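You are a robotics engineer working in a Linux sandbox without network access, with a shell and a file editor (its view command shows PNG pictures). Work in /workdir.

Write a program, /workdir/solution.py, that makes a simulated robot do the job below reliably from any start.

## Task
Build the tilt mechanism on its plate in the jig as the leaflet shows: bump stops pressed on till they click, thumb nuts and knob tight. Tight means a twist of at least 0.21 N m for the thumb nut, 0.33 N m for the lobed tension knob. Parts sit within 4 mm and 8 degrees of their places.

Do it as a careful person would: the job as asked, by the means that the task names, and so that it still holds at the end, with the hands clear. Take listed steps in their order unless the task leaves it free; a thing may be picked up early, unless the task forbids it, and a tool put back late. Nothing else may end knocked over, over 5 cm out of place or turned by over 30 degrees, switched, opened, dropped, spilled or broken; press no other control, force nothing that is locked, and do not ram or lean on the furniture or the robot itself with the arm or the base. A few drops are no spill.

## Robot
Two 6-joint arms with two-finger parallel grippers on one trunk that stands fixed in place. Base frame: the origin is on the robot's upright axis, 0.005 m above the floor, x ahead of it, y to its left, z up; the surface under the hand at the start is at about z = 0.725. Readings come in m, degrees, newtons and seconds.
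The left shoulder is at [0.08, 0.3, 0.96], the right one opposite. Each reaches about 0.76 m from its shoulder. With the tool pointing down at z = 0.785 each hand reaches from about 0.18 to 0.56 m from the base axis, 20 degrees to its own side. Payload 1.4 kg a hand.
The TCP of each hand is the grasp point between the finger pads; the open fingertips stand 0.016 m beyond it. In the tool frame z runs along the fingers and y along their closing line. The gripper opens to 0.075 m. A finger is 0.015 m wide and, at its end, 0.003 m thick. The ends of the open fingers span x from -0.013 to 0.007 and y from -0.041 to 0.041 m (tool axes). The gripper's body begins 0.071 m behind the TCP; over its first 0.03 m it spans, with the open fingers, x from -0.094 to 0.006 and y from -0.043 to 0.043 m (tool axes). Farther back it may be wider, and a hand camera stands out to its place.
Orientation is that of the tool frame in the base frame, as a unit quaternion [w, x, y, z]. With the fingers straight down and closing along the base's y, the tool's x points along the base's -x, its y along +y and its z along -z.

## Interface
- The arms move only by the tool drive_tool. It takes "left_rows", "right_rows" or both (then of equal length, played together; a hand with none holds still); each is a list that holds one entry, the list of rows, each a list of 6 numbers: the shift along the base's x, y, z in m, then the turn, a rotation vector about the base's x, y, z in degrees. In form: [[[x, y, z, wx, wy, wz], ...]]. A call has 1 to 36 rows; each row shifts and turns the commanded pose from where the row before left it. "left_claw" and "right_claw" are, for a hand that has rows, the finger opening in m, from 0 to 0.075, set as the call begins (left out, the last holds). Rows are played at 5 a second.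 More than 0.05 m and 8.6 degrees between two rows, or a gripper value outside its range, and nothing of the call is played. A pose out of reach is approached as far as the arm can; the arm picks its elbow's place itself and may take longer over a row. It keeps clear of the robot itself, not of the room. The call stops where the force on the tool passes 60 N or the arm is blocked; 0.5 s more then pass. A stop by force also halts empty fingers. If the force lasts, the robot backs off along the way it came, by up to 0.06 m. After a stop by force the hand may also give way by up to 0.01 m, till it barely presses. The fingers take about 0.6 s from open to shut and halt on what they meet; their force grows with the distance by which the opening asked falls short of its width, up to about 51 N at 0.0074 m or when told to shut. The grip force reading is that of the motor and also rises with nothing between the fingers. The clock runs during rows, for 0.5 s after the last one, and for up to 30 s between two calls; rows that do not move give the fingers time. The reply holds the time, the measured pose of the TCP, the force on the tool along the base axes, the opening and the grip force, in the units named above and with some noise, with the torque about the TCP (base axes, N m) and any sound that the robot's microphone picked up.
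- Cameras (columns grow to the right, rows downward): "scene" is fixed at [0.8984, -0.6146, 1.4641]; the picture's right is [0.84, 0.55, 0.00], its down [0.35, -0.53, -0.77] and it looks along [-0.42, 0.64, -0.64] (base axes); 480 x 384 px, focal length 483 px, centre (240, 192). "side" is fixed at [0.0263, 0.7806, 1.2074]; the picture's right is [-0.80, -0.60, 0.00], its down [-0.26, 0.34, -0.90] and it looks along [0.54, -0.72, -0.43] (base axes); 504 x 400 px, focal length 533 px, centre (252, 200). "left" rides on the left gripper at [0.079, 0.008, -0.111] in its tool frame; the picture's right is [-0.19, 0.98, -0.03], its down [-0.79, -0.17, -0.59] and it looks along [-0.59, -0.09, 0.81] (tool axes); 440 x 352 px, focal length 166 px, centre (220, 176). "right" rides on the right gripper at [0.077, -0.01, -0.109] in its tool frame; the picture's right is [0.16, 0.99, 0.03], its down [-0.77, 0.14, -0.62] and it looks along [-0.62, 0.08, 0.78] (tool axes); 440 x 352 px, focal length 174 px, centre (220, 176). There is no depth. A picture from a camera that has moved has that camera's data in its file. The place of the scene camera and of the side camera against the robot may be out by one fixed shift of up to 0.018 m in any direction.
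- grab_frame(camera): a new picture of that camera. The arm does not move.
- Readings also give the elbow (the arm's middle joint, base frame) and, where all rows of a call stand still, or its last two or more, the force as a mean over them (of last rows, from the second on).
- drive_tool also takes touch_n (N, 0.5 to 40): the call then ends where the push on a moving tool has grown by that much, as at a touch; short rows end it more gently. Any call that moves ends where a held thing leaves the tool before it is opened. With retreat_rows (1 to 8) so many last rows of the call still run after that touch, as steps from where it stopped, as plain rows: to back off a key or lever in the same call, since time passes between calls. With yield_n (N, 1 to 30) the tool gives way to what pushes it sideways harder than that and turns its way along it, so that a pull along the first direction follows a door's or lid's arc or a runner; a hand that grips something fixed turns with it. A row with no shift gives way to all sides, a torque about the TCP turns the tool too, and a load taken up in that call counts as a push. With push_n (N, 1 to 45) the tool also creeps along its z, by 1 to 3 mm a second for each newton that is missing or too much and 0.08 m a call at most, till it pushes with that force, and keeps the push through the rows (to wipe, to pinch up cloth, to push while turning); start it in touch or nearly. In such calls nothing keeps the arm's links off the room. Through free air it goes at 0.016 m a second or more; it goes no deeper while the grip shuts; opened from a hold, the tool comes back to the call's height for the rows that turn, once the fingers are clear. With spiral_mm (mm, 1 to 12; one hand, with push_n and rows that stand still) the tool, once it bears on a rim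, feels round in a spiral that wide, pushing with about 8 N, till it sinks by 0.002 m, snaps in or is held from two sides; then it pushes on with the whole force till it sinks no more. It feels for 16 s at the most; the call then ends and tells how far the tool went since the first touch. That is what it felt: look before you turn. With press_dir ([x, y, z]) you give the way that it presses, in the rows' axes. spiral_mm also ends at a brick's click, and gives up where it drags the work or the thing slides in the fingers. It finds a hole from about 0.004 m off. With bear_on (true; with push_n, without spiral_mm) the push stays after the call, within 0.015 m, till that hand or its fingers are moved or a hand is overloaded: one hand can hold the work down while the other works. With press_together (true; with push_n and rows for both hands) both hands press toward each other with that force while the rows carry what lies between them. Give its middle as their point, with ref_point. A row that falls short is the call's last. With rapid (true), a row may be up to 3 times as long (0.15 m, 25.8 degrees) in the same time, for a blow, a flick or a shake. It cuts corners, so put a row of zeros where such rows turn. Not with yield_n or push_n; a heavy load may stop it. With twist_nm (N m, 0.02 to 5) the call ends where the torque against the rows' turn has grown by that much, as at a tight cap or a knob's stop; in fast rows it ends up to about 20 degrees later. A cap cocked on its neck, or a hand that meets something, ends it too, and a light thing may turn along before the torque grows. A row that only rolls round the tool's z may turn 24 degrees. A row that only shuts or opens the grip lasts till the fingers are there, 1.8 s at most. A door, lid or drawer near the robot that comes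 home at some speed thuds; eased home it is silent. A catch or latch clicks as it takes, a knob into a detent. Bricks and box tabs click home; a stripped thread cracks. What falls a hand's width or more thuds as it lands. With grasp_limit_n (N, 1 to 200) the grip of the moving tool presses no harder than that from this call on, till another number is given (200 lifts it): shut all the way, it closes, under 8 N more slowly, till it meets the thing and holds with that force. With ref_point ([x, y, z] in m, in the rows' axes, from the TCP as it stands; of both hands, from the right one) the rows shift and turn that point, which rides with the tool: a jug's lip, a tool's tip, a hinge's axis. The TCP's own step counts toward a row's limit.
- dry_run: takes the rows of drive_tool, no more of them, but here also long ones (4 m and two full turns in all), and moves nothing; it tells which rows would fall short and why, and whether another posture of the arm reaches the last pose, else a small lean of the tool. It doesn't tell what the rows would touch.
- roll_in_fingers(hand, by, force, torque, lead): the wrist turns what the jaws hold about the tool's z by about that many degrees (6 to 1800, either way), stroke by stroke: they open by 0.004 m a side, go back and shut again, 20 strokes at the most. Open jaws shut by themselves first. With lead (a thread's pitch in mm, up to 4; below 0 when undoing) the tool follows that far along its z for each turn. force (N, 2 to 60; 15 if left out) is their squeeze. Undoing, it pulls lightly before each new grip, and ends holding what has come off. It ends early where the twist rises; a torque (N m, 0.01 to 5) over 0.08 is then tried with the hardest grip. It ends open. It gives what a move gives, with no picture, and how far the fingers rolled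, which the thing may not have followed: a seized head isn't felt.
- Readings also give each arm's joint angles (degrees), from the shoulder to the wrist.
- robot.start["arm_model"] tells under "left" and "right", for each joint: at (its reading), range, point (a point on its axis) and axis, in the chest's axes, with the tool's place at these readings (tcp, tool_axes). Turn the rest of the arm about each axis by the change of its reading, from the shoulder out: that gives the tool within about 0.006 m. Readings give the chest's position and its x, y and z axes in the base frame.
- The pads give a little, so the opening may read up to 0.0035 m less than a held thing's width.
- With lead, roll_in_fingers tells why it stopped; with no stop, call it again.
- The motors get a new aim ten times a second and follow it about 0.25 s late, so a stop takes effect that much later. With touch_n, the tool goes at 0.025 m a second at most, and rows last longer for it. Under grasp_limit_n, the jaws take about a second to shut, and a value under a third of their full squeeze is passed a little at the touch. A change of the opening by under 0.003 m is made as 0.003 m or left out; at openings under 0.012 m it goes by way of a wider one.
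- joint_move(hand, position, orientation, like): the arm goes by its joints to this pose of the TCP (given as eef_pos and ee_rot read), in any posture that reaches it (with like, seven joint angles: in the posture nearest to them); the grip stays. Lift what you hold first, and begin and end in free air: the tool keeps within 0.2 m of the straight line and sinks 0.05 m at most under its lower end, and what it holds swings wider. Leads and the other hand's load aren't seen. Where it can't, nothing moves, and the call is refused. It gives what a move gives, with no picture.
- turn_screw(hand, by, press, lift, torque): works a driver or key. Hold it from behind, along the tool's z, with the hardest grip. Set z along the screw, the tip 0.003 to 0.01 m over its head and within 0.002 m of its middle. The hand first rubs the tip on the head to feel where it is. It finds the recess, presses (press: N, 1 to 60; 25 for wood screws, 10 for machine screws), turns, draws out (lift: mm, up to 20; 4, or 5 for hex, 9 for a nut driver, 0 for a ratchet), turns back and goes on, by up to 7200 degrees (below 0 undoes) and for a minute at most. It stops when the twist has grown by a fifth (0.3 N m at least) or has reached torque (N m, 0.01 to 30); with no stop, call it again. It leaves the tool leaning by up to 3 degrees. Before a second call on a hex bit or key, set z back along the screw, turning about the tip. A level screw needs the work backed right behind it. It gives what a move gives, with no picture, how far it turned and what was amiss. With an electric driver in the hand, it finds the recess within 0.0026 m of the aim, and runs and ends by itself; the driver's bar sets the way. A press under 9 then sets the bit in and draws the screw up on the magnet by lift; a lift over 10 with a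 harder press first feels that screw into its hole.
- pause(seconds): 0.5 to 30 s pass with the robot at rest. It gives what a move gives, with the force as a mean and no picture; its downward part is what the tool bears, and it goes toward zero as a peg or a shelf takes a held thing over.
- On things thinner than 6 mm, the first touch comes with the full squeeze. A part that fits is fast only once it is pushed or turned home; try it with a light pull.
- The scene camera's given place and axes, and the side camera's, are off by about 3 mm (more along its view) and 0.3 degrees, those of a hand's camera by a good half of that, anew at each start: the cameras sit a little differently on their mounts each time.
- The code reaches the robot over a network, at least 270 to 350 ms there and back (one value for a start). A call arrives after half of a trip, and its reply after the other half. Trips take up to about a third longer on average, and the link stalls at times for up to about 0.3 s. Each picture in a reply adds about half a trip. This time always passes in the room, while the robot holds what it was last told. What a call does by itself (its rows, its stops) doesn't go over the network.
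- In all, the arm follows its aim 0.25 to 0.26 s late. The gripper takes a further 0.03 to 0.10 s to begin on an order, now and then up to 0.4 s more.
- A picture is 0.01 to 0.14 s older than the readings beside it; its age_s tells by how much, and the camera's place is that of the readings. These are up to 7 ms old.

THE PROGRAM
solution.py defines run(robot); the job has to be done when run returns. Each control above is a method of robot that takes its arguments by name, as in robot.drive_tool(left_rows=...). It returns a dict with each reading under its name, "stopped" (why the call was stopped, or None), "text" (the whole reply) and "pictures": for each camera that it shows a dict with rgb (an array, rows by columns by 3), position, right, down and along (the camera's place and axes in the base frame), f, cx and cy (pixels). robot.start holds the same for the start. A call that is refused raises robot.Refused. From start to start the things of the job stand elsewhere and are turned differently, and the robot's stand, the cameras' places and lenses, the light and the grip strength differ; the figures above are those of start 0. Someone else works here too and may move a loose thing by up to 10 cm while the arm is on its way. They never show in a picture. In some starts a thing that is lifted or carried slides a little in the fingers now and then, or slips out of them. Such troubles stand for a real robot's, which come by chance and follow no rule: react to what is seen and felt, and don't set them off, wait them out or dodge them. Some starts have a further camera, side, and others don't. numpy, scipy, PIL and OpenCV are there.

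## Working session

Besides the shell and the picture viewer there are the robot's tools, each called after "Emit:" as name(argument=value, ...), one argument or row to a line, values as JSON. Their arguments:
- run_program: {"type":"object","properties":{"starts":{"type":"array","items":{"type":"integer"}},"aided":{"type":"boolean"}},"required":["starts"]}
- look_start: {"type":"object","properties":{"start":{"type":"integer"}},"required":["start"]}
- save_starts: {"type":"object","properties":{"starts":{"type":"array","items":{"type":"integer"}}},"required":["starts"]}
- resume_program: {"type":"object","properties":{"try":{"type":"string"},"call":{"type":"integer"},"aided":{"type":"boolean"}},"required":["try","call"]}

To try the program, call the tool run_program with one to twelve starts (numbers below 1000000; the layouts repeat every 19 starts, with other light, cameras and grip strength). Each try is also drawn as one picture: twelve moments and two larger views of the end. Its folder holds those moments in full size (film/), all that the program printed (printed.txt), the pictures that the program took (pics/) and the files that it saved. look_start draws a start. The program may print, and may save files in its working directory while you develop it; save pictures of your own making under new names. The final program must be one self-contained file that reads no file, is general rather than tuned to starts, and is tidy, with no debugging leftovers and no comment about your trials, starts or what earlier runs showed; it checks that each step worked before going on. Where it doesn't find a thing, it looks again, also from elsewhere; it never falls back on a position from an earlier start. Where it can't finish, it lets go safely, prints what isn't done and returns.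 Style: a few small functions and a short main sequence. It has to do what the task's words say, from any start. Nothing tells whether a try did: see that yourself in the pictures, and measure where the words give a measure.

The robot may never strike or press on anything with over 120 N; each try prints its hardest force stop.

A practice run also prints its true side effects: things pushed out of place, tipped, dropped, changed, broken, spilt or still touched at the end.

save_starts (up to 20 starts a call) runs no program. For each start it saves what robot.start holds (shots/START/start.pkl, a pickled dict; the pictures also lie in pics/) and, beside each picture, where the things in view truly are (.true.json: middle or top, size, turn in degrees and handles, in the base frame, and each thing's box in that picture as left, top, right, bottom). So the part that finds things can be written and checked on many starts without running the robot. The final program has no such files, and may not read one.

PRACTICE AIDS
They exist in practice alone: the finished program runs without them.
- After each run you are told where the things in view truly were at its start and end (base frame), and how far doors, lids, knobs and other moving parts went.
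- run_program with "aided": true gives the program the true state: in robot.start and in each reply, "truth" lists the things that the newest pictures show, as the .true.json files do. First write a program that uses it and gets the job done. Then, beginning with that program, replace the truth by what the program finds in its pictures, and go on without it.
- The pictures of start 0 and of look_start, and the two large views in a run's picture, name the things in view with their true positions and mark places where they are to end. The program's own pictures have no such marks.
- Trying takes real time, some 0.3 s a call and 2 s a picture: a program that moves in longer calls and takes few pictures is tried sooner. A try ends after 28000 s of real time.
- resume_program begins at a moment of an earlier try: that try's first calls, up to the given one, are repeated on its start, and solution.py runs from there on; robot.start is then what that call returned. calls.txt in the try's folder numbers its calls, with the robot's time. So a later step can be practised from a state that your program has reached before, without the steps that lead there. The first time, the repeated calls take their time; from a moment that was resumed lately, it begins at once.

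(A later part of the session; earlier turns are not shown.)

```bash
cd /workdir && cat src/k_fit.py src/l_job.py dev/exp.py solution.py; cat dev/sm dev/lg dev/tw dev/ed.py dev/data.py dev/dry.py mont.py
```

```text
from j_work import *
# ---------------------------------------------------------------- fitting

PECKS = plan_points(np.arange(-4, 4.1, 0.5), np.arange(-4, 4.1, 0.5), 0).reshape(-1, 3)


def height_over(hand, goal):
    return (hand.pose @ hand.hold)[2, 3] - goal[2, 3]


def pecks(bench, hand, goal, rim):
    """Set the held part on the rim of its seat again and again, each time where the way in is most likely to be."""
    odds = 1 / (2 + np.sum(PECKS ** 2, 1)) ** 2
    for attempt in range(12):
        if attempt % 3 == 0 or hand.gap < 3:
            feel_hold(bench, hand)
        tool = shift(PECKS[odds.argmax()]) @ goal @ inv(hand.hold)
        hand.home_in(raised(tool, rim + 3))
        hand.land(raised(tool, rim - 5))
        odds *= 1 - 0.8 * np.exp(-np.sum((PECKS - place_of(hand.pose @ hand.hold - goal))[:, :2] ** 2, 1) / 1.2)
        yield tool
        hand.go(raised(tool, rim + 7), speed=50)
    raise Failed(f"the {hand.part.kind.name} does not go on")


def sinks(hand, goal, height, force):
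    """Whether the held part is below this height over its goal, if need be after a push."""
    if height_over(hand, goal) > height:
        hand.press(force)
    return height_over(hand, goal) < height


def slide_on(bench, hand, seat, goal):
    """Get the held part over the rim of its seat and down to its goal."""
    for tool in pecks(bench, hand, goal, seat.rim):
        if sinks(hand, goal, seat.rim - 2.5, seat.force):
            if seat.kind is COVER:
                return lower_cover(bench, hand, seat)
            hand.land(raised(tool, -4), speed=30)
            if sinks(hand, goal, 2, seat.force):
                return None


def lower_cover(bench, hand, seat):
    """Swing the cover round the long stud till its other holes find their studs."""
    hand.land(raised(seat.pose @ inv(hand.hold), 20), speed=30)
    feel_hold(bench, hand)
    for angle in (0, 0.6, -0.6, 0, 1.2, -1.2, 1.8, -1.8):
        tool = shift([*LONG_STUD, 0]) @ turn(Z, angle) @ inv(shift([*LONG_STUD, 0])) @ seat.pose @ inv(hand.hold)
        hand.land(raised(tool, 18), speed=30)
        hand.land(raised(tool, 5))
        if sinks(hand, seat.pose, 9, seat.force):
            hand.land(raised(tool, -5), speed=30)
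            if sinks(hand, seat.pose, 2, seat.force):
                return
    raise Failed("the cover does not go over the studs")


def click_home(bench, hand, seat):
    """Press a bump stop with the shut fingertips, harder and harder, till it clicks."""
    top = raised(hand.pose, 0) @ shift(carry(inv(hand.pose), carry(seat.pose, 21 * Z)) - 16.5 * Z)
    hand.move(raised(top, 25), gap=0)
    hand.home_in(raised(top, 4))
    hand.land(raised(top, -4))
    for force in (20, 30, 40, 48):
        if "snap" not in hand.heard:
            hand.press(force)
    hand.go(raised(top, HOVER), speed=60)


def twist(hand, tools, force=0):
    """Turn the tool through these poses while it presses down; returns the torque that holds it back in the end."""
    path = paced(np.array([hand.aim] + [hand.belief.reading(hand.side, tool) for tool in tools]), 60)
    hand.follow(path, force * np.array([pressing(hand.side, row) for row in joint_angles(hand.side, np.array(path))]))
    return (joint_angles(hand.side, hand.order) - joint_angles(hand.side, hand.reading))[5] / GIVE[5]


def start_thread(bench, hand, seat, goal, tools):
    """Set the held nut or knob on its stud and turn it till it holds against a light pull."""
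    for tool in pecks(bench, hand, goal, seat.rim):
        hand.press(seat.force)
        arc = tools @ inv(tools[0]) @ raised(tool, height_over(hand, goal) - 1.5)
        twist(hand, arc, 3)
        hand.land(arc[-1])
        low = height_over(hand, goal)
        hand.land(raised(arc[-1], 11), speed=25)
        if height_over(hand, goal) < low + 4:
            return hand.go(raised(arc[-1], 1.5), speed=30)
        twist(hand, raised(arc[::-1], 11))


def tighten(bench, hand, seat, tools):
    """Turn a nut or knob down its thread, stroke by stroke, till it is tight."""
    width = seat.kind.size[0]
    for _ in range(40):
        hand.go(rest=2, gap=width + 11)
        twist(hand, tools[::-1])
        hand.home_in(tools[0], 2)
        hand.go(rest=3, gap=0)
        if _ % 3 == 0:
            bench.look(hand)
        for piece in np.array_split(tools[1:], len(tools) // 6):
            if twist(hand, piece) > 1.3 * TORQUES[seat.kind] + 0.08:
                return
    raise Failed(f"the {seat.kind.name} does not get tight")


def insert(bench, way, seat):
    """Put the held part on its seat and make it fast."""
    hand, part, goal = way.hand, way.hand.part, way.goal
    if part.kind in TORQUES:
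        tools = stroke(hand, bench.ground(part), seat)
        tools = tools[:(len(tools) - 1) // 10 * 10 + 1] if part.kind is KNOB else tools
        goal = seat.pose @ turn(Z, heading_of((tools[0] @ hand.hold)[:3, 0]))
    bench.travel(hand, raised(goal @ inv(hand.hold), seat.rim + 12))
    hand.heard = ""
    if part.kind in TORQUES:
        start_thread(bench, hand, seat, goal, tools)
        hand.part, part.pose = None, goal
        tighten(bench, hand, seat, tools)
    else:
        slide_on(bench, hand, seat, goal)
        for force in (15, 22) * (part.kind is STOP):
            if "snap" not in hand.heard:
                hand.press(force)
        feel_hold(bench, hand)
    let_go(hand, way.width)
    if part.kind is STOP and "snap" not in hand.heard:
        click_home(bench, hand, seat)
    part.fitted, part.pose = True, goal
    part.score, part.seen = settle(part.kind, goal, [bench.look(hand)], LEANING)
from k_fit import *
# ---------------------------------------------------------------- the job

STUD_HANDLE = Kind("long stud", MIRROR, 0, Shape([drum(8, 0, 99)]), [(None, 62 * Z, 8)], SPINS, [SPINS[:1]])


def move_part(bench, part, seat=None):
    """Make one move with a part, toward its seat or just to where it can stand; tells whether that worked."""
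    way, last = plan(bench.hands, bench.ground(part), part, seat)
    if not way.hand:
        return False
    try:
        take(bench, way, part)
        if last and seat:
            insert(bench, way, seat)
        else:
            set_aside(bench, way)
        return True
    except Failed:
        if way.hand.part:
            put_back(bench, way, part)
        return False


def put_back(bench, way, part):
    """Free the hand of a part that could not be fitted; one that has slipped out is to be looked for."""
    hand = way.hand
    if hand.gap > 3 and bench.cross(hand, raised(way.grasp, 15), exact=True):
        hand.go(raised(way.grasp, -1), speed=15)
    else:
        bench.parts.remove(part)
    let_go(hand, way.width)
    part.failures.append(way.grasp)


def in_lane(part):
    """Whether a part lies on the table between the jig and the robot."""
    return part.middle[0] < -120 and abs(part.middle[1]) < 500


def clear_lane(bench):
    """Stand up what would roll when the jig is pulled, and lift onto the jig what lies in its way."""
    for part in sorted(bench.parts, key=lambda part: abs(part.pose[2, 2]) < 0.5):
        for _ in range(6):
            if part in bench.parts and (in_lane(part) or part.kind.round and 20 < tilt_of(part.pose) < 160):
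                move_part(bench, part)


def clear_seat(bench, seat):
    """Move loose parts that stand in the way of a seat."""
    room = carry(seat.pose, seat.kind.shape.points)[:, :2]
    for part in list(bench.parts) * 3:
        if part in bench.parts and not part.fitted and part.kind is not seat.kind:
            if norm(carry(part.pose, part.kind.shape.points)[:, None, :2] - room, axis=-1).min() < 8:
                move_part(bench, part)


def fit(bench, seat):
    """Get a part onto its seat, in as many moves as it takes."""
    for _ in range(10):
        clear_seat(bench, seat)
        loose = [part for part in bench.parts if part.kind is seat.kind and not part.fitted]
        if not loose:
            bench.survey()
            continue
        part = min(loose, key=lambda part: norm(part.middle - place_of(seat.pose)))
        move_part(bench, part, seat)
        if part.fitted:
            return part, step_between(part.pose, part.seen)
    raise Failed(f"a {seat.kind.name} could not be fitted")


def draw_jig_near(bench):
    """Pull the jig to where the hands can work upright on it, then ease it off what it has pushed along."""
    clear_lane(bench)
    slide_jig(bench, Part(STUD_HANDLE, shift([*LONG_STUD, 0])), [(372, 0)] * any(map(in_lane, bench.parts)) + [(398, 0)])
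    bench.ghosts = []


def return_jig(bench):
    covers = [part for part in bench.parts if part.kind is COVER and part.fitted]
    slide_jig(bench, (covers + [Part(STUD_HANDLE, shift([*LONG_STUD, 0]))])[0], [place_of(bench.home)[:2]])
"dev only: tracing, checkpoints"
import os;os.environ['OMP_NUM_THREADS']=os.environ['OPENBLAS_NUM_THREADS']='1'
import sys,glob,time,copyreg,functools,traceback,resource;sys.path[:0]=['/workdir/src','/workdir/dev']
import importlib
MODS=[importlib.import_module(os.path.basename(f)[:-3]) for f in sorted(glob.glob('/workdir/src/*.py'))]
globals().update({k:v for k,v in vars(MODS[-1]).items() if not k.startswith('__')})
from harness import *
cv2.setNumThreads(1)
BYNAME={k.name:k for k in vars(MODS[-1]).values() if isinstance(k,Kind)}
def kind_named(n): return BYNAME[n]
copyreg.pickle(Kind,lambda k:(kind_named,(k.name,)))
G=dict(robot=None,bench=None,depth=0,stack=[])
def short(x):
    if isinstance(x,Part): return '%s%s t%.0f h%.0f s%.2f'%(x.kind.name.split()[-1],x.middle.round(1),tilt_of(x.pose),heading_of(x.pose[:3,2 if 20<tilt_of(x.pose)<160 else 0]),x.score)
    if isinstance(x,Way): return 'Way(none)' if not x.hand else 'Way(%s c%.1f w%.0f at%s lean%.0f hd%.0f%s)'%(x.hand.side,x.cost,x.width,place_of(x.grasp).round(),lean_of(x.grasp)*-np.sign(x.grasp[2,0]+1e-9),heading_of(x.grasp[:3,1])-90,'' if x.goal is None else ' ->%s t%.0f'%(place_of(x.goal).round(),tilt_of(x.goal)))
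    if isinstance(x,Seat): return 'Seat(%s %s)'%(x.kind.name,place_of(x.pose))
    if isinstance(x,Kind): return x.name
    if isinstance(x,Hand): return x.side
    if isinstance(x,np.ndarray): return '%s t%.1f'%(place_of(x).round(1),tilt_of(x)) if x.shape==(4,4) else str(x.round(2)) if x.size<8 else ''
    if isinstance(x,(float,np.floating)): return '%.2f'%x
    if isinstance(x,(tuple,list)): return '('+' '.join(map(short,x))+')' if len(x)<5 else ''
    return '' if isinstance(x,(Bench,View,Ground,Search)) else str(x)
def log(*a): say('%4d %5.0f '%(G['robot'].n,G['robot'].t)+' '*G['depth']+' '.join(map(short,a)))
def wrap(f,name,entry=True):
    @functools.wraps(f)
    def g(*a,**k):
        if entry: log('>',name,*a)
        G['depth']+=1;G['stack'].append(name)
        try: r=f(*a,**k)
        except Failed as e: log('! FAILED',name,e);raise
        finally: G['depth']-=1;G['stack'].pop()
        if r is not None and not isinstance(r,View): log('<',name,r)
        return r
    return g
def patch(name,g):
    for m in MODS:
        if name in vars(m): setattr(m,name,g)
    globals()[name]=g
for n,f in list(vars(MODS[-1]).items()):
    if callable(f) and getattr(f,'__module__','')[:2] in('j_','k_','l_') and not isinstance(f,type) and type(f).__name__=='function' and n not in('centred','height_over','run','pecks','sinks','clear_seat','twist','feel_hold','find_under'): patch(n,wrap(f,n))
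for n in('plan','locate','twist','feel_hold','find_under'): patch(n,wrap(globals()[n],n,False))
_look=Hand.look
def look(h,*a,**k):
    v=_look(h,*a,**k);B=G['bench']
    pickle.dump(dict(n=h.robot.n,side=h.side,pose=v.pose,tool=h.pose,gap=h.gap,agree=v.agree,jig=h.belief.mean[:5].copy(),tag='/'.join(G['stack']),miss=v.miss,t=h.robot.t,
                     part=h.part and h.part.kind.name,hold=h.hold,parts=[(p.kind.name,p.pose,p.fitted) for p in B.parts] if B else []),open('views.pkl','ab'))
    if 'survey' not in G['stack']: log('look',v.agree,v.miss)
    return v
Hand.look=look
_follow=Hand.follow
def follow(h,path,lead=0,gap=None,**k):
    goal=h.belief.tool(h.side,path[-1]);who=sys._getframe(1)
    name=who.f_code.co_name+('%g'%who.f_locals['force'] if who.f_code.co_name=='press' else '')
    try: return _follow(h,path,lead,gap,**k)
    finally:
        if 'survey' not in G['stack'] or h.reply['stopped']:
            log(h.side[0],name,'%dr'%len(path),place_of(h.pose).round(1),'err',step_between(goal,h.pose).round(1),'F',h.read('force').round(),'gap %.1f'%h.gap,
                *(['Tz %.2f'%h.read('ft_torque')[2]] if name=='twist' else []),
                *(['part',h.pose@h.hold] if h.part else []),k or '',(h.reply['stopped'] or '')[:150],*[l for l in h.reply['text'].split('\n') if not l.startswith(('left','right','stops so','t:','chest','truth','stopped'))])
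Hand.follow=follow
_survey=wrap(Bench.survey,'survey')
def survey(B,*a):
    _survey(B,*a);log('jig',B.belief.mean[:5])
    for p in B.parts:
        if not p.fitted: log('  found',p)
Bench.survey=survey
def which(): return int(os.getcwd().split('start')[-1])
def checkpoint(B,tag,**more):
    r=G['robot']
    for h in B.hands: h.robot=None;h.outlines={}
    pickle.dump((B,r.n,more),open('ck_%s.pkl'%tag,'wb'))
    for h in B.hands: h.robot=r
    log('== checkpoint',tag,'cpu %.0f rss %d'%(time.process_time(),resource.getrusage(resource.RUSAGE_SELF).ru_maxrss/1000))
def begin(robot,ck=None):
    n=0
    if ck: B,n,more=pickle.load(open('/workdir/runs/'+ck+'.pkl','rb'))
    G['robot']=r=Logged(robot,n)
    if ck:
        for h in B.hands: h.robot=r
    else: B=Bench(r)
    G['bench']=B
    return B
class TimeUp(BaseException): pass
def limit(seconds):
    t0=os.path.getmtime('calls.pkl');f=Hand.follow
    def stop(*a,**k):
        if os.path.getmtime('calls.pkl')-t0>seconds: raise TimeUp()
        return take_(*a,**k)
    take_=Hand.take;Hand.take=stop
import sys;sys.path.insert(0,'/workdir/dev')
from exp import *
def run(robot):
    B=begin(robot);limit(2300)
    try:
        B.survey();checkpoint(B,'survey')
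        draw_jig_near(B)
        B.survey();checkpoint(B,'pulled')
        for i,seat in enumerate(SEATS):
            if which()>=19 and i<7: continue
            fit(B,seat);checkpoint(B,'s%d'%i)
        return_jig(B)
        for h in B.hands: B.park(h)
    except BaseException: say(traceback.format_exc())
#!/usr/bin/env python3
"summary of runs: sm 013 [starts]"
import sys,glob,re
for d in sorted(glob.glob(f'/workdir/runs/{sys.argv[1]}_*'),key=lambda d:int(re.findall(r'start(\d+)',d)[0])):
    if sys.argv[2:] and re.findall(r'start(\d+)',d)[0] not in sys.argv[2:]: continue
    o=[];last=None;L=open(d+'/log.txt').read().strip().split('\n')
    for l in L:
        w=l.split()
        if 'checkpoint' in l and w[0].isdigit(): o.append(f'{w[4]}@{w[0]}');cpu=' '.join(w[5:])
        elif 'FAILED' in l and (w[0],w[5:])!=last: o.append(f'[{w[0]} '+' '.join(w[6:])+']');last=w[0],w[5:]
        elif '> survey' in l: o.append('S')
        elif '> set_aside' in l: o.append('a')
        elif 'Way(none)' in l and o[-1:]!=['NONE']: o.append('NONE')
        elif 'left the tool' in l: o.append(f'SLIP@{w[0]}')
        elif 'thud' in l or 'crack' in l: o.append(f'{w[-1].upper()}@{w[0]}')
    print(d.split('/')[-1],' '.join(o),'|',cpu,'|',L[-1][:100],'\n')
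#!/bin/bash
# lg run from to : compact log
awk -v a=$2 -v b=$3 '$1>=a && $1<=b' /workdir/runs/$1/log.txt | grep -v -E "> feel_hold|checkp${4:+|$4}" | sed -E 's/ +/ /g; s/\[ /[/g; s/-0\. /0 /g; s/([0-9])\. /\1 /g; s/\.\]/]/g; s/ \]/]/g' | cut -c1-${W:-190}
#!/usr/bin/env python3
import sys,re
for d in sys.argv[1:]:
    on=False
    for l in open(f'/workdir/runs/{d}/log.txt'):
        w=l.replace('[',' ').replace(']',' ').split()
        if '> start_thread' in l: print('\n',d,w[0],' '.join(w[4:10]),end=': ');on=1
        if not on: continue
        if '> tighten' in l: on=2;print('\n    T',end=' ')
        if on==1 and 'part' in w and w[3][:4] in('land','twis','pres'): i=w.index('part');print(w[3][0],','.join(w[i+1:i+4]),end='; ')
        if on==2 and w[3]=='twist' and w[2]!='<': z=w[7];op=float(w[w.index('gap')+1])
        if on==2 and w[2:4]==['<','twist']: print('|z%s'%z if float(w[4])<.1 and op>27 and op<38 or op>50 else '%d'%(100*float(w[4])),end=' ')
        if '< fit' in l: print('=>',l[l.index('s0'):].strip());on=0
def sub(f,a,b,cnt=1):
    f='/workdir/'+f;s=open(f).read();assert a in s,(f,a);open(f,'w').write(s.replace(a,b,cnt))
def between(f,a,b,new):
    f='/workdir/'+f;s=open(f).read();i=s.index(a);j=s.index(b,i) if b else len(s);open(f,'w').write(s[:i]+new+s[j:])
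import os;os.environ['OMP_NUM_THREADS']=os.environ['OPENBLAS_NUM_THREADS']='1'
import sys,glob,pickle;sys.path[:0]=['/workdir/src','/workdir/dev','/workdir']
from h_find import *
from harness import load_calls
from mont import mont
import util
np.set_printoptions(precision=2,suppress=True,linewidth=200)
KINDS=EASIEST_FIRST;BYNAME={k.name:k for k in KINDS};COUNT={k:sum(s.kind is k for s in SEATS) for k in KINDS}
def load_views(run,want=lambda d:True):
    log=load_calls(run);fs=sorted((f for f in glob.glob(run+'/pics/*.png') if '/000_' not in f),key=lambda f:int(f.split('/')[-1].split('_')[0]))
    files=dict(zip([n for n,l in enumerate(log) if l[0]=='grab_frame'],fs));out=[];f=open(run+'/views.pkl','rb')
    while True:
        try: d=pickle.load(f)
        except EOFError: return out
        if not want(d): continue
        v=View(util.loadpic(files[d['n']]),d['pose']);v.__dict__.update(d);v.truth=log[d['n']][2].get('truth');v.file=files[d['n']];s=d['jig'][4]
        out.append(v.without([carry(d['tool'],so/s) for so in fingers_shown(d['gap']*s)]))
def things(views):
    "distinct true things seen in these views, latest first"
    out=[]
    for v in views[::-1]:
        for t in v.truth or []:
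            if not any(t['name']==o['name'] and norm(np.subtract(t['centre'],o['centre']))<.012 for o in out): out.append(t)
    return out
LEVER_MID=np.array([29,353.3,19.5])
def true_frame(T,s):
    N={t['name']:t for t in T};lv=N['height lever rod'];c=1e3*np.array(lv['centre']);yaw=(lv['yaw']+90+90)%180-90
    if 'thrust disc' in N:
        y=heading_of(c-1e3*np.array(N['thrust disc']['centre']))-heading_of(LEVER_MID-[92,-235,0])
        if abs(y-yaw)<1.2: yaw=y
    return shift(c)@turn(Z,yaw)@shift(-LEVER_MID*s)
def true_parts(views):
    T=things(views);s=views[-1].jig[4];J=true_frame(T,s)
    return [dict(t,mid=carry(inv(J),1e3*np.array(t['centre']))/s,yawj=t['yaw']-turn_of(J)[2]) for t in T]
def crop(v,p,half=30,K=4,flip=True,marks=()):
    c=v.project(np.asarray(p,float));M=np.float32([[K,0,(half-c[0])*K],[0,K,(half-c[1])*K]])
    im=cv2.warpAffine(np.uint8(v.rgb[...,::-1]),M,(2*half*K,)*2,flags=cv2.INTER_CUBIC)
    for pts,col in marks:
        for q in (v.project(pts)-c+half)*K: cv2.circle(im,tuple((q*8).round().astype(int)),4,col,-1,cv2.LINE_AA,3)
    return im[::-1,::-1].copy() if flip else im
def label(im,t): cv2.putText(im,str(t),(2,11),0,.4,(0,0,0),3);cv2.putText(im,str(t),(2,11),0,.4,(0,255,255));return im
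def balance(V):
    for side in('left','right'):
        P=plan_points(np.arange(-230,-150,10.),np.arange(-400,400,10.),TABLE).reshape(-1,3)
        w=np.median(np.concatenate([sample(v.rgb,v.project(P))[v.shows(v.project(P))&(v.depth(P)>30)] for v in V if v.side==side]),0)
        for v in V:
            if v.side==side: v.hand=type('H',(),dict(white=w))
    return V
STARTS=[0,3,4,5,7,8,9,10,13,14,16,18]
"a kinematic stand-in for the robot to catch crashes and refused rows before a real run"
import sys,pickle,os;sys.path[:0]=['/workdir/src','/workdir/dev','/workdir']
from i_bench import *
class Dry:
    class Refused(Exception): pass
    def __init__(s,i):
        s.start=pickle.load(open(f'/workdir/shots/{i}/start.pkl','rb'));s.T={};s.M={};s.g={};s.t=0
        for h in('left','right'):
            w,x,y,z=s.start[h+'_ee_rot'];T=shift(1e3*np.array(s.start[h+'_eef_pos']));T[:3,:3]=Rotation.from_quat([x,y,z,w]).as_matrix();s.T[h]=T;s.M[h]=inv(T)@camera_pose(s.start['pictures'][h]);s.g[h]=.075
    def reply(s):
        r=dict(s.start,t=s.t,stopped=None,text='')
        for h,T in s.T.items(): r[h+'_eef_pos']=place_of(T)/1e3;r[h+'_ee_rot']=np.roll(Rotation.from_matrix(T[:3,:3]).as_quat(),1);r[h+'_gripper_width']=s.g[h]
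        return r
    def drive_tool(s,**k):
        for h in s.T:
            for r in k.get(h+'_rows',[[]])[0]:
                r=np.array(r);assert norm(r[:3])<=.05 and norm(r[3:])<=8.6,r
                s.T[h]=stepped(s.T[h],r*[1e3,1e3,1e3,1,1,1]);s.t+=.2;q=joint_angles(h,s.T[h])
                if np.minimum(q-JOINT_LOW,JOINT_HIGH-q).min()<-2: print('limit',h,q.round(),place_of(s.T[h]).round())
            s.g[h]=k.get(h+'_claw',s.g[h]) or getattr(s,'w',0)
        s.t+=.85;return s.reply()
    def dry_run(s,**k): return dict(text="")
    def pause(s,seconds): s.t+=seconds;return s.reply()
    def grab_frame(s,camera):
        p=dict(s.start['pictures'][camera]);s.t+=.5
        if camera in s.T:
            C=s.T[camera]@s.M[camera];p.update(position=place_of(C)/1e3,right=C[:3,0],down=C[:3,1],along=C[:3,2],rgb=p['rgb']*0+128)
        return {'pictures':{camera:p}}
if __name__=='__main__':
    d=f'/workdir/tmp/dry_start{sys.argv[1]}';i=int(sys.argv[1])%19;os.system(f'rm -rf {d};mkdir -p {d}');os.chdir(d)
    import solution,exp
    D=[pickle.load(open(f'/workdir/tmp/parts_{t}.pkl','rb'))[i] for t in('survey','survey2')]
    def search(B,views):
        j,L=D[int(B.belief.mean[0]<450)]
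        if B.belief.mean[0]>450: B.belief.mean[:5]=j
        for n,p in L:
            k=exp.BYNAME[n]
            if sum(q.kind is k for q in B.parts)<sum(s.kind is k for s in SEATS): B.parts.append(Part(k,p))
    Bench.search=search;loc=exp.locate;tk=exp.take;R=Dry(i)
    exp.patch('locate',lambda p,v,*a:(loc(p,v,*a),(.6,p.pose))[1]);st=exp.settle;exp.patch('settle',lambda k,p,v,*a:(st(k,p,v,*a),(.6,p))[1])
    def take(B,way,part):
        R.w=way.width*B.belief.size/1e3;return tk(B,way,part)
    exp.patch('take',take);solution.take=take
    pk=exp.pecks;tw=exp.twist;cnt=[0]
    def pecks(*a): yield next(pk(*a))
    def twist(*a): cnt[0]+=1;return tw(*a)+(cnt[0]%17==0)
    exp.patch('pecks',pecks);exp.patch('twist',twist)
    solution.run(R)
import sys,cv2,numpy as np,os
def mont(files,dst,cols=2,s=2.0,box=None,labels=True):
    ims=[]
    for f in files:
        im=cv2.imread(f) if isinstance(f,str) else f
        if box: im=im[box[1]:box[3],box[0]:box[2]]
        im=cv2.resize(im,None,fx=s,fy=s,interpolation=cv2.INTER_CUBIC)
        if labels and isinstance(f,str): cv2.putText(im,os.path.basename(f)[:-4],(4,16),0,0.55,(0,255,255),1)
        ims.append(im)
    H=max(i.shape[0] for i in ims);W=max(i.shape[1] for i in ims)
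    ims=[cv2.copyMakeBorder(i,0,H-i.shape[0],0,W-i.shape[1],0) for i in ims]
    while len(ims)%cols: ims.append(ims[0]*0)
    cv2.imwrite(dst,np.vstack([np.hstack(ims[i:i+cols]) for i in range(0,len(ims),cols)]))
if __name__=='__main__':
    import argparse
    p=argparse.ArgumentParser();p.add_argument('files',nargs='+');p.add_argument('-c',type=int,default=2);p.add_argument('-s',type=float,default=2);p.add_argument('-o',default='/workdir/tmp/a.png');p.add_argument('-b',type=int,nargs=4)
    a=p.parse_args();mont(a.files,a.o,a.c,a.s,a.b)
```

```bash
cd /workdir && dev/sm 013; ls runs/013_start3 | head -30; ls runs | tail -15; cat dev/harness.py
```

```text
013_start0 S survey@54 [56 thumb nut is not where it was] a a a [112 bump stop is not where it was] [115 small spring lies otherwise than thought] a S pulled@206 [208 bump stop lies otherwise than thought] NONE [208 bump stop could not be fitted] | cpu 59 rss 296 | a_geometry.Failed: a bump stop could not be fitted 

013_start3 S survey@54 a a a a S pulled@198 s0@222 s1@249 s2@278 a s3@320 s4@342 s5@365 a s6@404 s7@426 s8@449 s9@476 s10@497 s11@523 s12@571 s13@669 | cpu 76 rss 278 | exp.TimeUp 

013_start4 S survey@54 a a a a a S pulled@210 s0@241 s1@263 s2@286 s3@308 s4@330 s5@413 a [517 height lever rod does not go on] s6@614 s7@634 s8@657 | cpu 87 rss 295 | exp.TimeUp 

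013_start7 S survey@54 a a a a a a [162 bump stop lies otherwise than thought] NONE S pulled@245 s0@279 a s1@329 s2@350 a s3@424 s4@445 NONE [445 small spring could not be fitted] | cpu 80 rss 279 | a_geometry.Failed: a small spring could not be fitted 

013_start10 S survey@54 a a a a a S pulled@213 s0@235 s1@256 s2@279 a a a a a a a a a a [457 saddle bush could not be fitted] | cpu 64 rss 292 | a_geometry.Failed: a saddle bush could not be fitted 

013_start18 S survey@54 a a a a a a NONE S pulled@246 s0@303 s1@330 s2@363 s3@387 s4@408 s5@430 s6@452 s7@496 s8@526 s9@554 [557 spacer sleeve is not where it was] S NONE [610 spacer sleeve could not be fitted] | cpu 81 rss 274 | a_geometry.Failed: a spacer sleeve could not be fitted 

013_start21 S survey@54 a a [96 bump stop is not between the fingers] [105 bump stop is not between the fingers] [113 bump stop is not between the fingers] [122 bump stop is not between the fingers] [130 bump stop is not between the fingers] [139 bump stop is not between the fingers] [149 bump stop is not between the fingers] [157 bump stop is not between the fingers] [160 bump stop lies otherwise than thought] [167 bump stop is not between the fingers] [175 bump stop is not between the fingers] [183 bump stop is not between the fingers] NONE S pulled@262 s7@289 s8@311 s9@333 s10@362 s11@389 a s12@532 | cpu 89 rss 282 | exp.TimeUp 

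013_start25 S survey@54 a [82 bump stop is not between the fingers] [92 bump stop is not between the fingers] [100 bump stop is not between the fingers] [108 bump stop is not between the fingers] [118 bump stop is not between the fingers] [126 bump stop is not between the fingers] [136 bump stop is not between the fingers] [146 bump stop is not between the fingers] [155 bump stop is not between the fingers] [164 bump stop is not between the fingers] [174 bump stop is not between the fingers] [182 bump stop is not between the fingers] S pulled@262 s7@282 s8@312 s9@362 s10@391 s11@417 s12@524 | cpu 77 rss 281 | exp.TimeUp 

013_start27 S survey@54 a [81 bump stop is not between the fingers] [91 bump stop is not between the fingers] NONE S pulled@167 s7@187 s8@209 s9@290 s10@315 s11@342 s12@408 s13@459 | cpu 73 rss 289 | exp.TimeUp 

013_start30 S survey@54 a a a NONE S pulled@179 s7@200 s8@221 s9@243 s10@270 S S S S S S S S S S [800 mechanism cover could not be fitted] | cpu 65 rss 271 | a_geometry.Failed: a mechanism cover could not be fitted 

calls.pkl
calls.txt
ck_pulled.pkl
ck_s0.pkl
ck_s1.pkl
ck_s10.pkl
ck_s11.pkl
ck_s12.pkl
ck_s13.pkl
ck_s2.pkl
ck_s3.pkl
ck_s4.pkl
ck_s5.pkl
ck_s6.pkl
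ck_s7.pkl
ck_s8.pkl
ck_s9.pkl
ck_survey.pkl
film
film.png
log.txt
pics
printed.txt
solution.py
views.pkl
012_start1
012_start2
012_start3
012_start4
012_start5
013_start0
013_start10
013_start18
013_start21
013_start25
013_start27
013_start3
013_start30
013_start4
013_start7
"dev only: logging wrapper round the robot"
import pickle,time,numpy as np,cv2,os
np.set_printoptions(precision=2,suppress=True,linewidth=200)
def say(*a): print(*[round(float(x),2) if isinstance(x,(float,np.floating)) else x for x in a],file=open('log.txt','a'))
class Logged:
    def __init__(s,robot,n=0):
        s._r=robot;s.start=robot.start;s.Refused=robot.Refused;s.n=n;s.t=robot.start['t'];s.truth=robot.start.get('truth');s.last=robot.start
        s.f=open('calls.pkl','ab');pickle.dump(('start',{},{k:v for k,v in robot.start.items() if k!='pictures'}),s.f)
    def __getattr__(s,name):
        if name.startswith('_'): raise AttributeError(name)
        def f(**k):
            r=getattr(s._r,name)(**k);s.n+=1;s.t=r.get('t',s.t);s.truth=r.get('truth',s.truth);s.last=r
            pickle.dump((name,k,{a:b for a,b in r.items() if a!='pictures'}),s.f);s.f.flush()
            return r
        return f
def load_calls(d):
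    out=[];f=open(d+'/calls.pkl','rb')
    while True:
        try: out.append(pickle.load(f))
        except EOFError: return out
```

```bash
cd /workdir && W=200 dev/lg 013_start25 72 101 | head -70; W=200 dev/lg 013_start21 86 105 | head -40
```

```text
 72 140 look 31 [-0.28 0.34 -0.18 0.01 0.05 0.17]
 72 140 < locate (0.67 [-78.8 -335.3 0.2] t0.8)
 72 140 < move_part True
 72 140 > in_lane nut[-78.9 -335.2 6.7] t1 h0 s0.67
 72 140 < in_lane False
 72 140 > in_lane nut[-78.9 -335.2 6.7] t1 h0 s0.67
 72 140 < in_lane False
 72 140 > in_lane nut[-78.9 -335.2 6.7] t1 h0 s0.67
 72 140 < in_lane False
 72 140 > in_lane nut[-78.9 -335.2 6.7] t1 h0 s0.67
 72 140 < in_lane False
 72 140 > in_lane nut[-78.9 -335.2 6.7] t1 h0 s0.67
 72 140 < in_lane False
 72 140 > in_lane nut[-118.1 -358.3 6.2] t2 h-5 s0.78
 72 140 < in_lane False
 72 140 > in_lane nut[-118.1 -358.3 6.2] t2 h-5 s0.78
 72 140 < in_lane False
 72 140 > in_lane nut[-118.1 -358.3 6.2] t2 h-5 s0.78
 72 140 < in_lane False
 72 140 > in_lane nut[-118.1 -358.3 6.2] t2 h-5 s0.78
 72 140 < in_lane False
 72 140 > in_lane nut[-118.1 -358.3 6.2] t2 h-5 s0.78
 72 140 < in_lane False
 72 140 > in_lane nut[-118.1 -358.3 6.2] t2 h-5 s0.78
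 72 140 < in_lane False
 72 140 > in_lane nut[-92.1 -189.8 6.7] t1 h1 s0.76
 72 140 < in_lane False
 72 140 > in_lane nut[-92.1 -189.8 6.7] t1 h1 s0.76
 72 140 < in_lane False
 72 140 > in_lane nut[-92.1 -189.8 6.7] t1 h1 s0.76
 72 140 < in_lane False
 72 140 > in_lane nut[-92.1 -189.8 6.7] t1 h1 s0.76
 72 140 < in_lane False
 72 140 > in_lane nut[-92.1 -189.8 6.7] t1 h1 s0.76
 72 140 < in_lane False
 72 140 > in_lane nut[-92.1 -189.8 6.7] t1 h1 s0.76
 72 140 < in_lane False
 72 140 > in_lane nut[-114.3 -112.3 6.4] t1 h3 s0.74
 72 140 < in_lane False
 72 140 > in_lane nut[-114.3 -112.3 6.4] t1 h3 s0.74
 72 140 < in_lane False
 72 140 > in_lane nut[-114.3 -112.3 6.4] t1 h3 s0.74
 72 140 < in_lane False
 72 140 > in_lane nut[-114.3 -112.3 6.4] t1 h3 s0.74
 72 140 < in_lane False
 72 140 > in_lane nut[-114.3 -112.3 6.4] t1 h3 s0.74
 72 140 < in_lane False
 72 140 > in_lane nut[-114.3 -112.3 6.4] t1 h3 s0.74
 72 140 < in_lane False
 72 140 > in_lane spring[-107.8 77 7.3] t1 h-2 s0.57
 72 140 < in_lane False
 72 140 > in_lane spring[-107.8 77 7.3] t1 h-2 s0.57
 72 140 < in_lane False
 72 140 > in_lane spring[-107.8 77 7.3] t1 h-2 s0.57
 72 140 < in_lane False
 72 140 > in_lane spring[-107.8 77 7.3] t1 h-2 s0.57
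 72 140 < in_lane False
 72 140 > in_lane spring[-107.8 77 7.3] t1 h-2 s0.57
 72 140 < in_lane False
 72 140 > in_lane spring[-107.8 77 7.3] t1 h-2 s0.57
 72 140 < in_lane False
 72 140 > in_lane bush[43.6 203.4 11.2] t0 h112 s0.50
 72 140 < in_lane False
 72 140 > in_lane bush[43.6 203.4 11.2] t0 h112 s0.50
 72 140 < in_lane False
 72 140 > in_lane bush[43.6 203.4 11.2] t0 h112 s0.50
 72 140 < in_lane False
 72 140 > in_lane bush[43.6 203.4 11.2] t0 h112 s0.50
 72 140 < in_lane False
 72 140 > in_lane bush[43.6 203.4 11.2] t0 h112 s0.50
 86 162 r go 3r [-94.5 -380.1 25.6] err [0.2 0 1.1 0 -0.1 0] F [1 0 0] gap 30.5 
 87 164 r land 9r [-95.7 -379 49.2] err [-1 1.1 -1.2 0.1 -0.2 0.1] F [-1 0 0] gap 30.5 
 88 166 r go 1r [-96.9 -379.3 61.9] err [-2.2 0.9 -3.5 0.2 0.2 0.1] F [0 0 -1] gap 46.4 
 89 166 look 57 [-0.13 0.07 -0.09 0 0.04 0.14]
 89 166 < locate (0.73 [-86.7 -380.4 -0.1] t0.1)
 89 166 < move_part True
 89 166 > in_lane nut[-86.7 -380.4 6.4] t0 h-4 s0.73
 89 166 < in_lane False
 89 166 > in_lane nut[-86.7 -380.4 6.4] t0 h-4 s0.73
 89 166 < in_lane False
 89 166 > in_lane nut[-86.7 -380.4 6.4] t0 h-4 s0.73
 89 166 < in_lane False
 89 166 > in_lane nut[-86.7 -380.4 6.4] t0 h-4 s0.73
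 89 166 < in_lane False
 89 166 > in_lane nut[-86.7 -380.4 6.4] t0 h-4 s0.73
 89 166 < in_lane False
 89 166 > in_lane spring[0.1 180.6 7.5] t1 h1 s0.56
 89 166 < in_lane False
 89 166 > in_lane spring[0.1 180.6 7.5] t1 h1 s0.56
 89 166 < in_lane False
 89 166 > in_lane spring[0.1 180.6 7.5] t1 h1 s0.56
 89 166 < in_lane False
 89 166 > in_lane spring[0.1 180.6 7.5] t1 h1 s0.56
 89 166 < in_lane False
 89 166 > in_lane spring[0.1 180.6 7.5] t1 h1 s0.56
 89 166 < in_lane False
 89 166 > in_lane spring[0.1 180.6 7.5] t1 h1 s0.56
 89 166 < in_lane False
 89 166 > in_lane bush[114.6 302.2 12.2] t0 h11 s0.59
 89 166 < in_lane False
 89 166 > in_lane bush[114.6 302.2 12.2] t0 h11 s0.59
 89 166 < in_lane False
 89 166 > in_lane bush[114.6 302.2 12.2] t0 h11 s0.59
 89 166 < in_lane False
 89 166 > in_lane bush[114.6 302.2 12.2] t0 h11 s0.59
 89 166 < in_lane False
 89 166 > in_lane bush[114.6 302.2 12.2] t0 h11 s0.59
 89 166 < in_lane False
 89 166 > in_lane bush[114.6 302.2 12.2] t0 h11 s0.59
 89 166 < in_lane False
```

View /workdir/runs/013_start3/film.png

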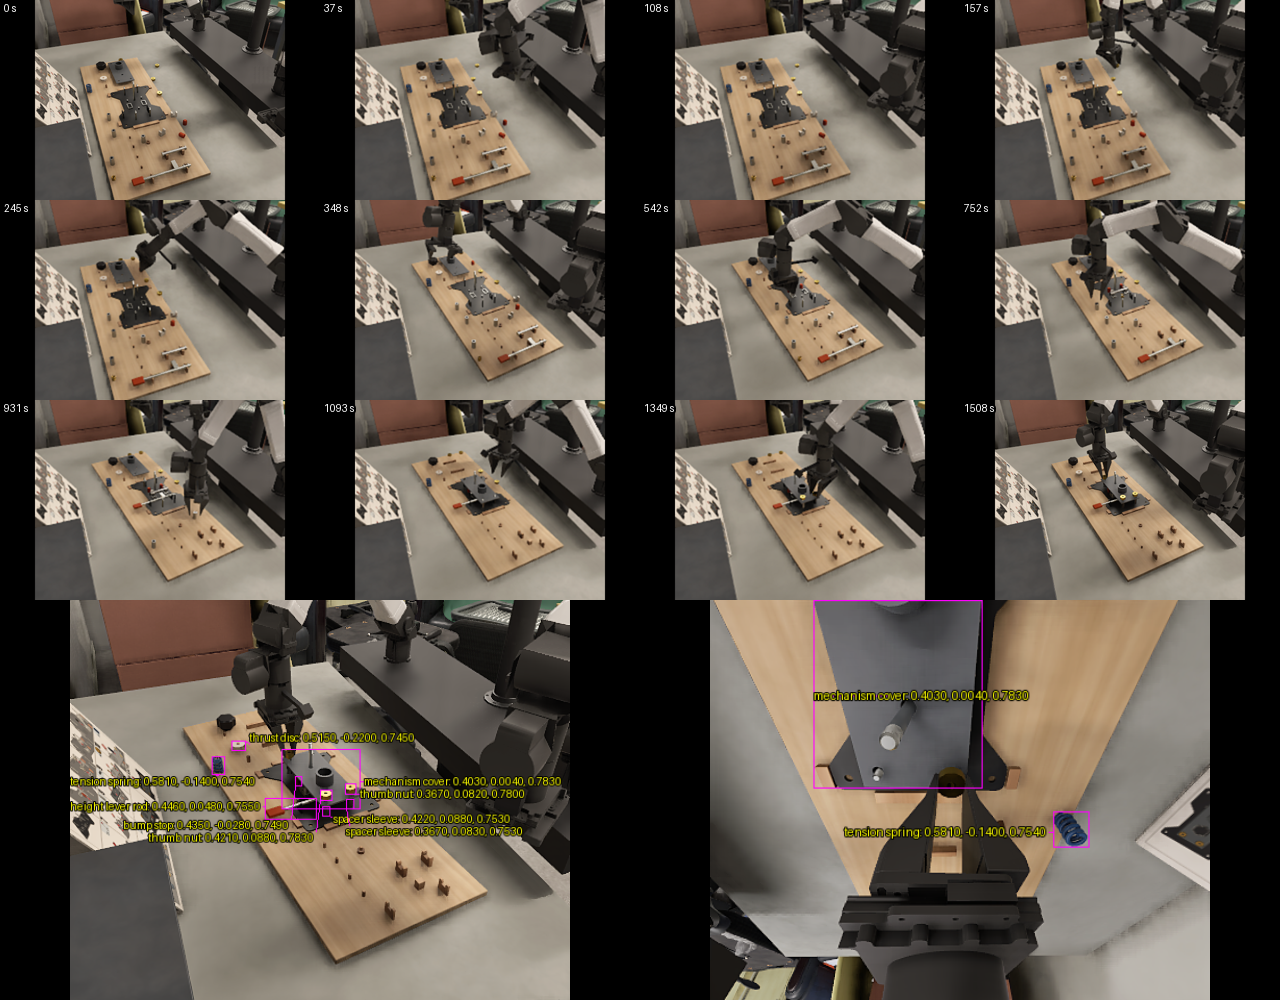

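```bash
cd /workdir && sed -i 's/> feel_hold|checkp/> feel_hold|in_lane|checkp/' dev/lg && sed -i "s/'centred','height_over'/'centred','in_lane','height_over'/" dev/exp.py && W=200 dev/lg 013_start25 73 101 | head -60; W=200 dev/lg 013_start21 89 97 | head -30;  W=200 dev/lg 013_start27 71 92 | head -50
```

```text
 73 145 r cross 13r [-282.8 -432.6 193.9] err [0.6 0.4 -0.1 -0.1 0 0.3] F [1 -1 0] gap 46.5 
 74 150 l glide 18r [-109.7 158.7 60.5] err [-0.9 0.4 1 0.1 0.2 0.1] F [-2 1 -1] gap 39.9 
 75 150 look 81 [0.67 -0.92 -0.25 -0.03 -0.01 -0.01]
 75 150 < locate (0.72 [-121.7 166.1 7.9] t86.6)
 76 153 l glide 10r [-112 155.7 24.1] err [-0.6 -0.5 -1.5 0 0.1 0] F [-6 3 1] gap 39.9 
 77 153 look 87 [-0.02 0.36 -0.31 -0.04 -0.02 0.06]
 78 156 l glide 7r [-109 155.8 22] err [2.6 -0.5 2.5 -0.2 -0.3 -0.1] F [0 -1 1] gap 39.9 
 79 158 l glide 7r [-110 155.7 22.2] err [1.6 -0.5 2.7 -0.3 -0.3 0] F [6 -3 0] gap 39.9 
 80 160 l glide 7r [-109.4 154.8 20.8] err [2.2 -1.4 1.2 -0.3 -0.8 0] F [1 0 2] gap 39.9 
 81 162 l go 5r [-109.1 155.8 21.1] err [2.5 -0.4 1.5 0 -0.8 0.2] F [-2 2 2] gap 9.6 
 82 164 l go 3r [-109.2 155.8 21.3] err [2.4 -0.4 1.8 0 -0.6 -0.1] F [-2 2 2] gap 40.0 
 82 164 ! FAILED take the bump stop is not between the fingers
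 82 164 < move_part False
 82 164 > move_part stop[-114.3 158.9 9.2] t85 h-44 s0.78
 82 164 < plan (Way(left c0.5 w21 at[-116 159 19] lean10 hd46 ->[-87 -12 8] t90) False)
 82 164 > take Way(left c0.5 w21 at[-116 159 19] lean10 hd46 ->[-87 -12 8] t90) stop[-114.3 158.9 9.2] t85 h-44 s0.78
 83 166 l cross 1r [-114.3 159.7 44.4] err [-2.4 3.7 -4.9 1 0.8 0] F [-1 0 -2] gap 40.0 
 84 170 l glide 21r [-117.4 159.1 56.5] err [-1.8 0.5 -2 0.1 0.3 -0.1] F [1 0 -0] gap 45.2 
 85 170 look 137 [-0.42 0.15 -0.34 0 0.21 -0.01]
 85 170 < locate (0.74 [-121.3 167.1 8] t85.4)
 86 174 l glide 10r [-116.5 160.1 23.8] err [-1.3 0.7 -0.7 -0.1 0.1 -0.2] F [-2 0 0] gap 45.2 
 87 174 look 119 [0.23 0.28 0.16 -0.03 0.05 -0.01]
 88 177 l glide 7r [-117.8 160.7 16.8] err [-2.6 1.1 -1.7 0.1 0.4 0.2] F [6 -2 -3] gap 45.2 
 89 179 l glide 7r [-113.9 160.5 19.6] err [1.2 0.9 1.1 0.1 0.1 0] F [1 0 -0] gap 45.2 
 90 181 l glide 7r [-115.3 158.3 18.1] err [-0.1 -1.3 -0.4 -0.1 0 0.1] F [1 0 0] gap 45.2 
 91 183 l go 5r [-114.8 158.4 19] err [0.4 -1.1 0.5 -0.3 -0.4 0] F [1 0 0] gap 13.3 
 92 184 l go 3r [-115.5 158.9 18.9] err [-0.3 -0.7 0.3 0 -0.2 0] F [0 0 0] gap 44.8 
 92 184 ! FAILED take the bump stop is not between the fingers
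 92 184 < move_part False
 92 184 > move_part stop[-113.9 159.9 8.5] t86 h-45 s0.80
 92 184 < plan (Way(left c0.7 w21 at[-115 159 18] lean-13 hd-135 ->[-87 -12 8] t90) False)
 92 184 > take Way(left c0.7 w21 at[-115 159 18] lean-13 hd-135 ->[-87 -12 8] t90) stop[-113.9 159.9 8.5] t86 h-45 s0.80
 93 186 l cross 1r [-118.8 160.6 48.7] err [-3.4 1.2 -0.4 0 0.2 0] F [1 0 -2] gap 44.8 
 94 194 l glide 33r [-116.6 158.2 57.2] err [-1.2 -0.8 -0.7 0.3 -0.3 -0.1] F [0 0 -0] gap 44.8 
 95 194 look 119 [-0.87 0.78 0.04 -0.02 0.02 -0.12]
 95 194 < locate (0.67 [-120.9 167.3 7.6] t87.3)
 96 197 l glide 10r [-115.2 159.3 24.2] err [-0.2 0.1 0.4 0.1 0 0.1] F [-2 1 -0] gap 44.8 
 97 197 look 104 [-0.15 -0.27 0.16 0.02 0.01 -0.11]
 98 200 l glide 7r [-114.9 158.6 18.6] err [0.3 -0.6 0.8 -0.1 0 0] F [-1 1 1] gap 44.8 
 99 202 l go 5r [-115.9 159.9 17.9] err [-0.9 0.5 0.1 0.1 -0.1 0] F [0 0 0] gap 13.3 
 100 204 l go 3r [-116 159.8 17.9] err [-1 0.5 0.1 0.1 -0.1 -0.1] F [0 1 0] gap 44.8 
 100 204 ! FAILED take the bump stop is not between the fingers
 100 204 < move_part False
 100 204 > move_part stop[-113.6 160.1 7.9] t88 h-44 s0.76
 100 204 < plan (Way(left c3.0 w21 at[-114 160 19] lean-2 hd46 ->[-87 -12 8] t90) False)
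 100 204 > take Way(left c3.0 w21 at[-114 160 19] lean-2 hd46 ->[-87 -12 8] t90) stop[-113.6 160.1 7.9] t88 h-44 s0.76
 101 206 l cross 1r [-118 162 47.4] err [-2.7 2.9 -0.1 0.2 0.2 0.1] F [0 -1 -3] gap 44.8 
 89 166 look 57 [-0.13 0.07 -0.09 0 0.04 0.14]
 89 166 < locate (0.73 [-86.7 -380.4 -0.1] t0.1)
 89 166 < move_part True
 89 166 > move_part stop[-112.2 -24.1 7.4] t89 h-108 s0.76
 89 166 < plan (Way(right c3.4 w16 at[-114 -30 17] lean48 hd72 ->[-96 -19 1] t5) False)
 89 166 > take Way(right c3.4 w16 at[-114 -30 17] lean48 hd72 ->[-96 -19 1] t5) stop[-112.2 -24.1 7.4] t89 h-108 s0.76
 90 173 r glide 22r [-114.7 -32.5 55.3] err [-0.5 -2.3 -1.4 -0.1 -0.1 -0.2] F [-2 -1 -1] gap 40.4 
 91 173 look 151 [0.01 0.01 -0.04 -0.21 -0.06 -0.06]
 91 173 < locate (0.66 [-112.6 -12.7 7.4] t88.7)
 92 176 r glide 10r [-117.1 -29.1 23.5] err [0.5 -0.2 0.8 -0.1 -0.1 -0.1] F [-1 -1 0] gap 40.4 
 93 176 look 96 [-0.09 0.03 -0.05 -0.07 0.02 0.1]
 94 179 r glide 7r [-117.7 -28.6 17.7] err [-0.1 0.3 1 0 0.1 0.2] F [0 -1 1] gap 40.4 
 95 181 r go 5r [-117.5 -28.6 17.9] err [0.1 0.3 1.1 0 0 0] F [-1 -1 1] gap 9.6 
 96 182 r go 3r [-117.3 -28.6 18] err [0.3 0.4 1.2 0 0 0] F [-1 -1 0] gap 39.7 
 96 182 ! FAILED take the bump stop is not between the fingers
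 96 182 < move_part False
 96 182 > move_part stop[-115.6 -22.8 7.7] t89 h-107 s0.69
 96 182 < plan (Way(left c5.0 w16 at[-117 -26 19] lean-24 hd-107 ->[-97 -21 2] t13) False)
 96 182 > take Way(left c5.0 w16 at[-117 -26 19] lean-24 hd-107 ->[-97 -21 2] t13) stop[-115.6 -22.8 7.7] t89 h-107 s0.69
 97 188 r cross 19r [-298.5 -484.4 189.6] err [1.5 0.8 -1.1 0.2 -0.1 -0.1] F [-3 3 -3] gap 39.7 
 71 139 r land 9r [-94.1 -380.7 44.3] err [-0.3 0.3 -0.4 0 0 0.2] F [2 0 -0] gap 29.8 
 72 140 r go 1r [-96.6 -380.8 58.4] err [-2.8 0.2 -1.3 0.1 0.4 0] F [1 0 -2] gap 45.8 
 73 140 look 105 [0 0.31 -0.31 0.02 0.1 0.1]
 73 140 < locate (0.77 [-93.7 -380.9 0] t0.1)
 73 140 < move_part True
 73 140 > move_part stop[-136.5 38.7 -4.4] t90 h126 s0.71
 73 140 < plan (Way(left c2.3 w21 at[-140 36 6] lean-0 hd-144 ->[-85 172 8] t90) False)
 73 140 > take Way(left c2.3 w21 at[-140 36 6] lean-0 hd-144 ->[-85 172 8] t90) stop[-136.5 38.7 -4.4] t90 h126 s0.71
 74 144 r cross 7r [-202.1 -422.2 197.6] err [-1.4 0.3 -1.8 0.4 0 -0.3] F [0 0 1] gap 45.8 
 75 152 l glide 33r [-138.7 36.2 44.3] err [1 -0.1 -2.2 0 0.1 0.1] F [1 0 0] gap 33.3 
 76 152 look 113 [0.42 -0.94 -0.34 0.14 0.02 0.05]
 76 152 < locate (0.66 [-130.2 30.4 -4.4] t91.1)
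 77 155 l glide 10r [-140.1 36.8 12.1] err [-0.3 0.4 -0.3 0 0.1 -0.2] F [-1 2 0] gap 33.3 
 78 155 look 108 [-0.34 -0.42 0.49 0.12 -0.03 -0.06]
 79 158 l glide 7r [-139.9 35.8 5.2] err [0.3 -0.6 -1.2 0 -0.1 -0.1] F [-3 3 2] gap 33.3 
 80 160 l go 5r [-140.2 36.3 5.4] err [-0.1 -0.1 -1 0 0.1 -0.1] F [0 0 -0] gap 14.4 
 81 162 l go 3r [-140.2 36.1 5.8] err [-0.1 -0.3 -0.6 0.1 0.1 -0.1] F [0 2 -0] gap 33.3 
 81 162 ! FAILED take the bump stop is not between the fingers
 81 162 < move_part False
 81 162 > move_part stop[-136.9 38.7 -5.1] t91 h127 s0.70
 81 162 < plan (Way(left c4.8 w21 at[-142 35 8] lean-20 hd-143 ->[-85 187 8] t90) False)
 81 162 > take Way(left c4.8 w21 at[-142 35 8] lean-20 hd-143 ->[-85 187 8] t90) stop[-136.9 38.7 -5.1] t91 h127 s0.70
 82 164 l cross 1r [-141.4 35.7 29.5] err [-1.2 -0.2 -3.8 0.2 0.3 -0.2] F [2 -3 -2] gap 33.3 
 83 167 l glide 12r [-142.8 33.8 48.8] err [-0.4 -1 0.8 -0.2 0 0] F [2 -4 -2] gap 29.1 
 84 167 look 120 [0.27 -0.51 -0.59 0 0.06 -0.04]
 84 167 < locate (0.59 [-126.2 31.7 -4.1] t90.3)
 85 170 l glide 10r [-137.1 36.2 14.8] err [0.8 -0.1 0.8 0 -0.1 0.1] F [1 -3 0] gap 29.1 
 86 170 look 106 [-0.35 -0.51 -0.19 -0.01 -0.01 -0.05]
 87 173 l glide 7r [-135.5 33.8 14.9] err [2.6 -2.5 6.9 -0.4 -0.9 0.2] F [3 -5 1] gap 28.8 
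 88 176 l glide 7r [-135.1 34.6 14.5] err [3 -1.8 6.5 -0.3 -1.1 0] F [0 -1 2] gap 28.8 
 89 178 l glide 7r [-135.3 34.4 14.2] err [2.8 -2 6.2 -0.2 -1.2 -0.1] F [0 0 2] gap 28.8 
 90 180 l go 5r [-136 34.6 13.4] err [2.1 -1.8 5.4 -0.1 -0.9 0] F [-1 -1 4] gap 14.4 
 91 182 l go 3r [-135.3 35 15.3] err [2.7 -1.5 7.3 0.2 -1.2 -0.2] F [1 1 -0] gap 29.1 
 91 182 ! FAILED take the bump stop is not between the fingers
 91 182 < move_part False
 91 182 > move_part stop[-132.6 40.2 -4.3] t90 h127 s0.65
 91 182 < plan (Way(none) False)
 91 182 < move_part False
 91 182 > move_part stop[-132.6 40.2 -4.3] t90 h127 s0.65
 91 182 < plan (Way(none) False)
 91 182 < move_part False
 91 182 > move_part stop[-132.6 40.2 -4.3] t90 h127 s0.65
 91 182 < plan (Way(none) False)
 91 182 < move_part False
 91 182 > move_part stop[-132.6 40.2 -4.3] t90 h127 s0.65
 91 182 < plan (Way(none) False)
 91 182 < move_part False
 91 182 > move_part stop[196.6 244.8 -4.9] t91 h133 s0.55
 91 182 < plan (Way(none) False)
 91 182 < move_part False
```

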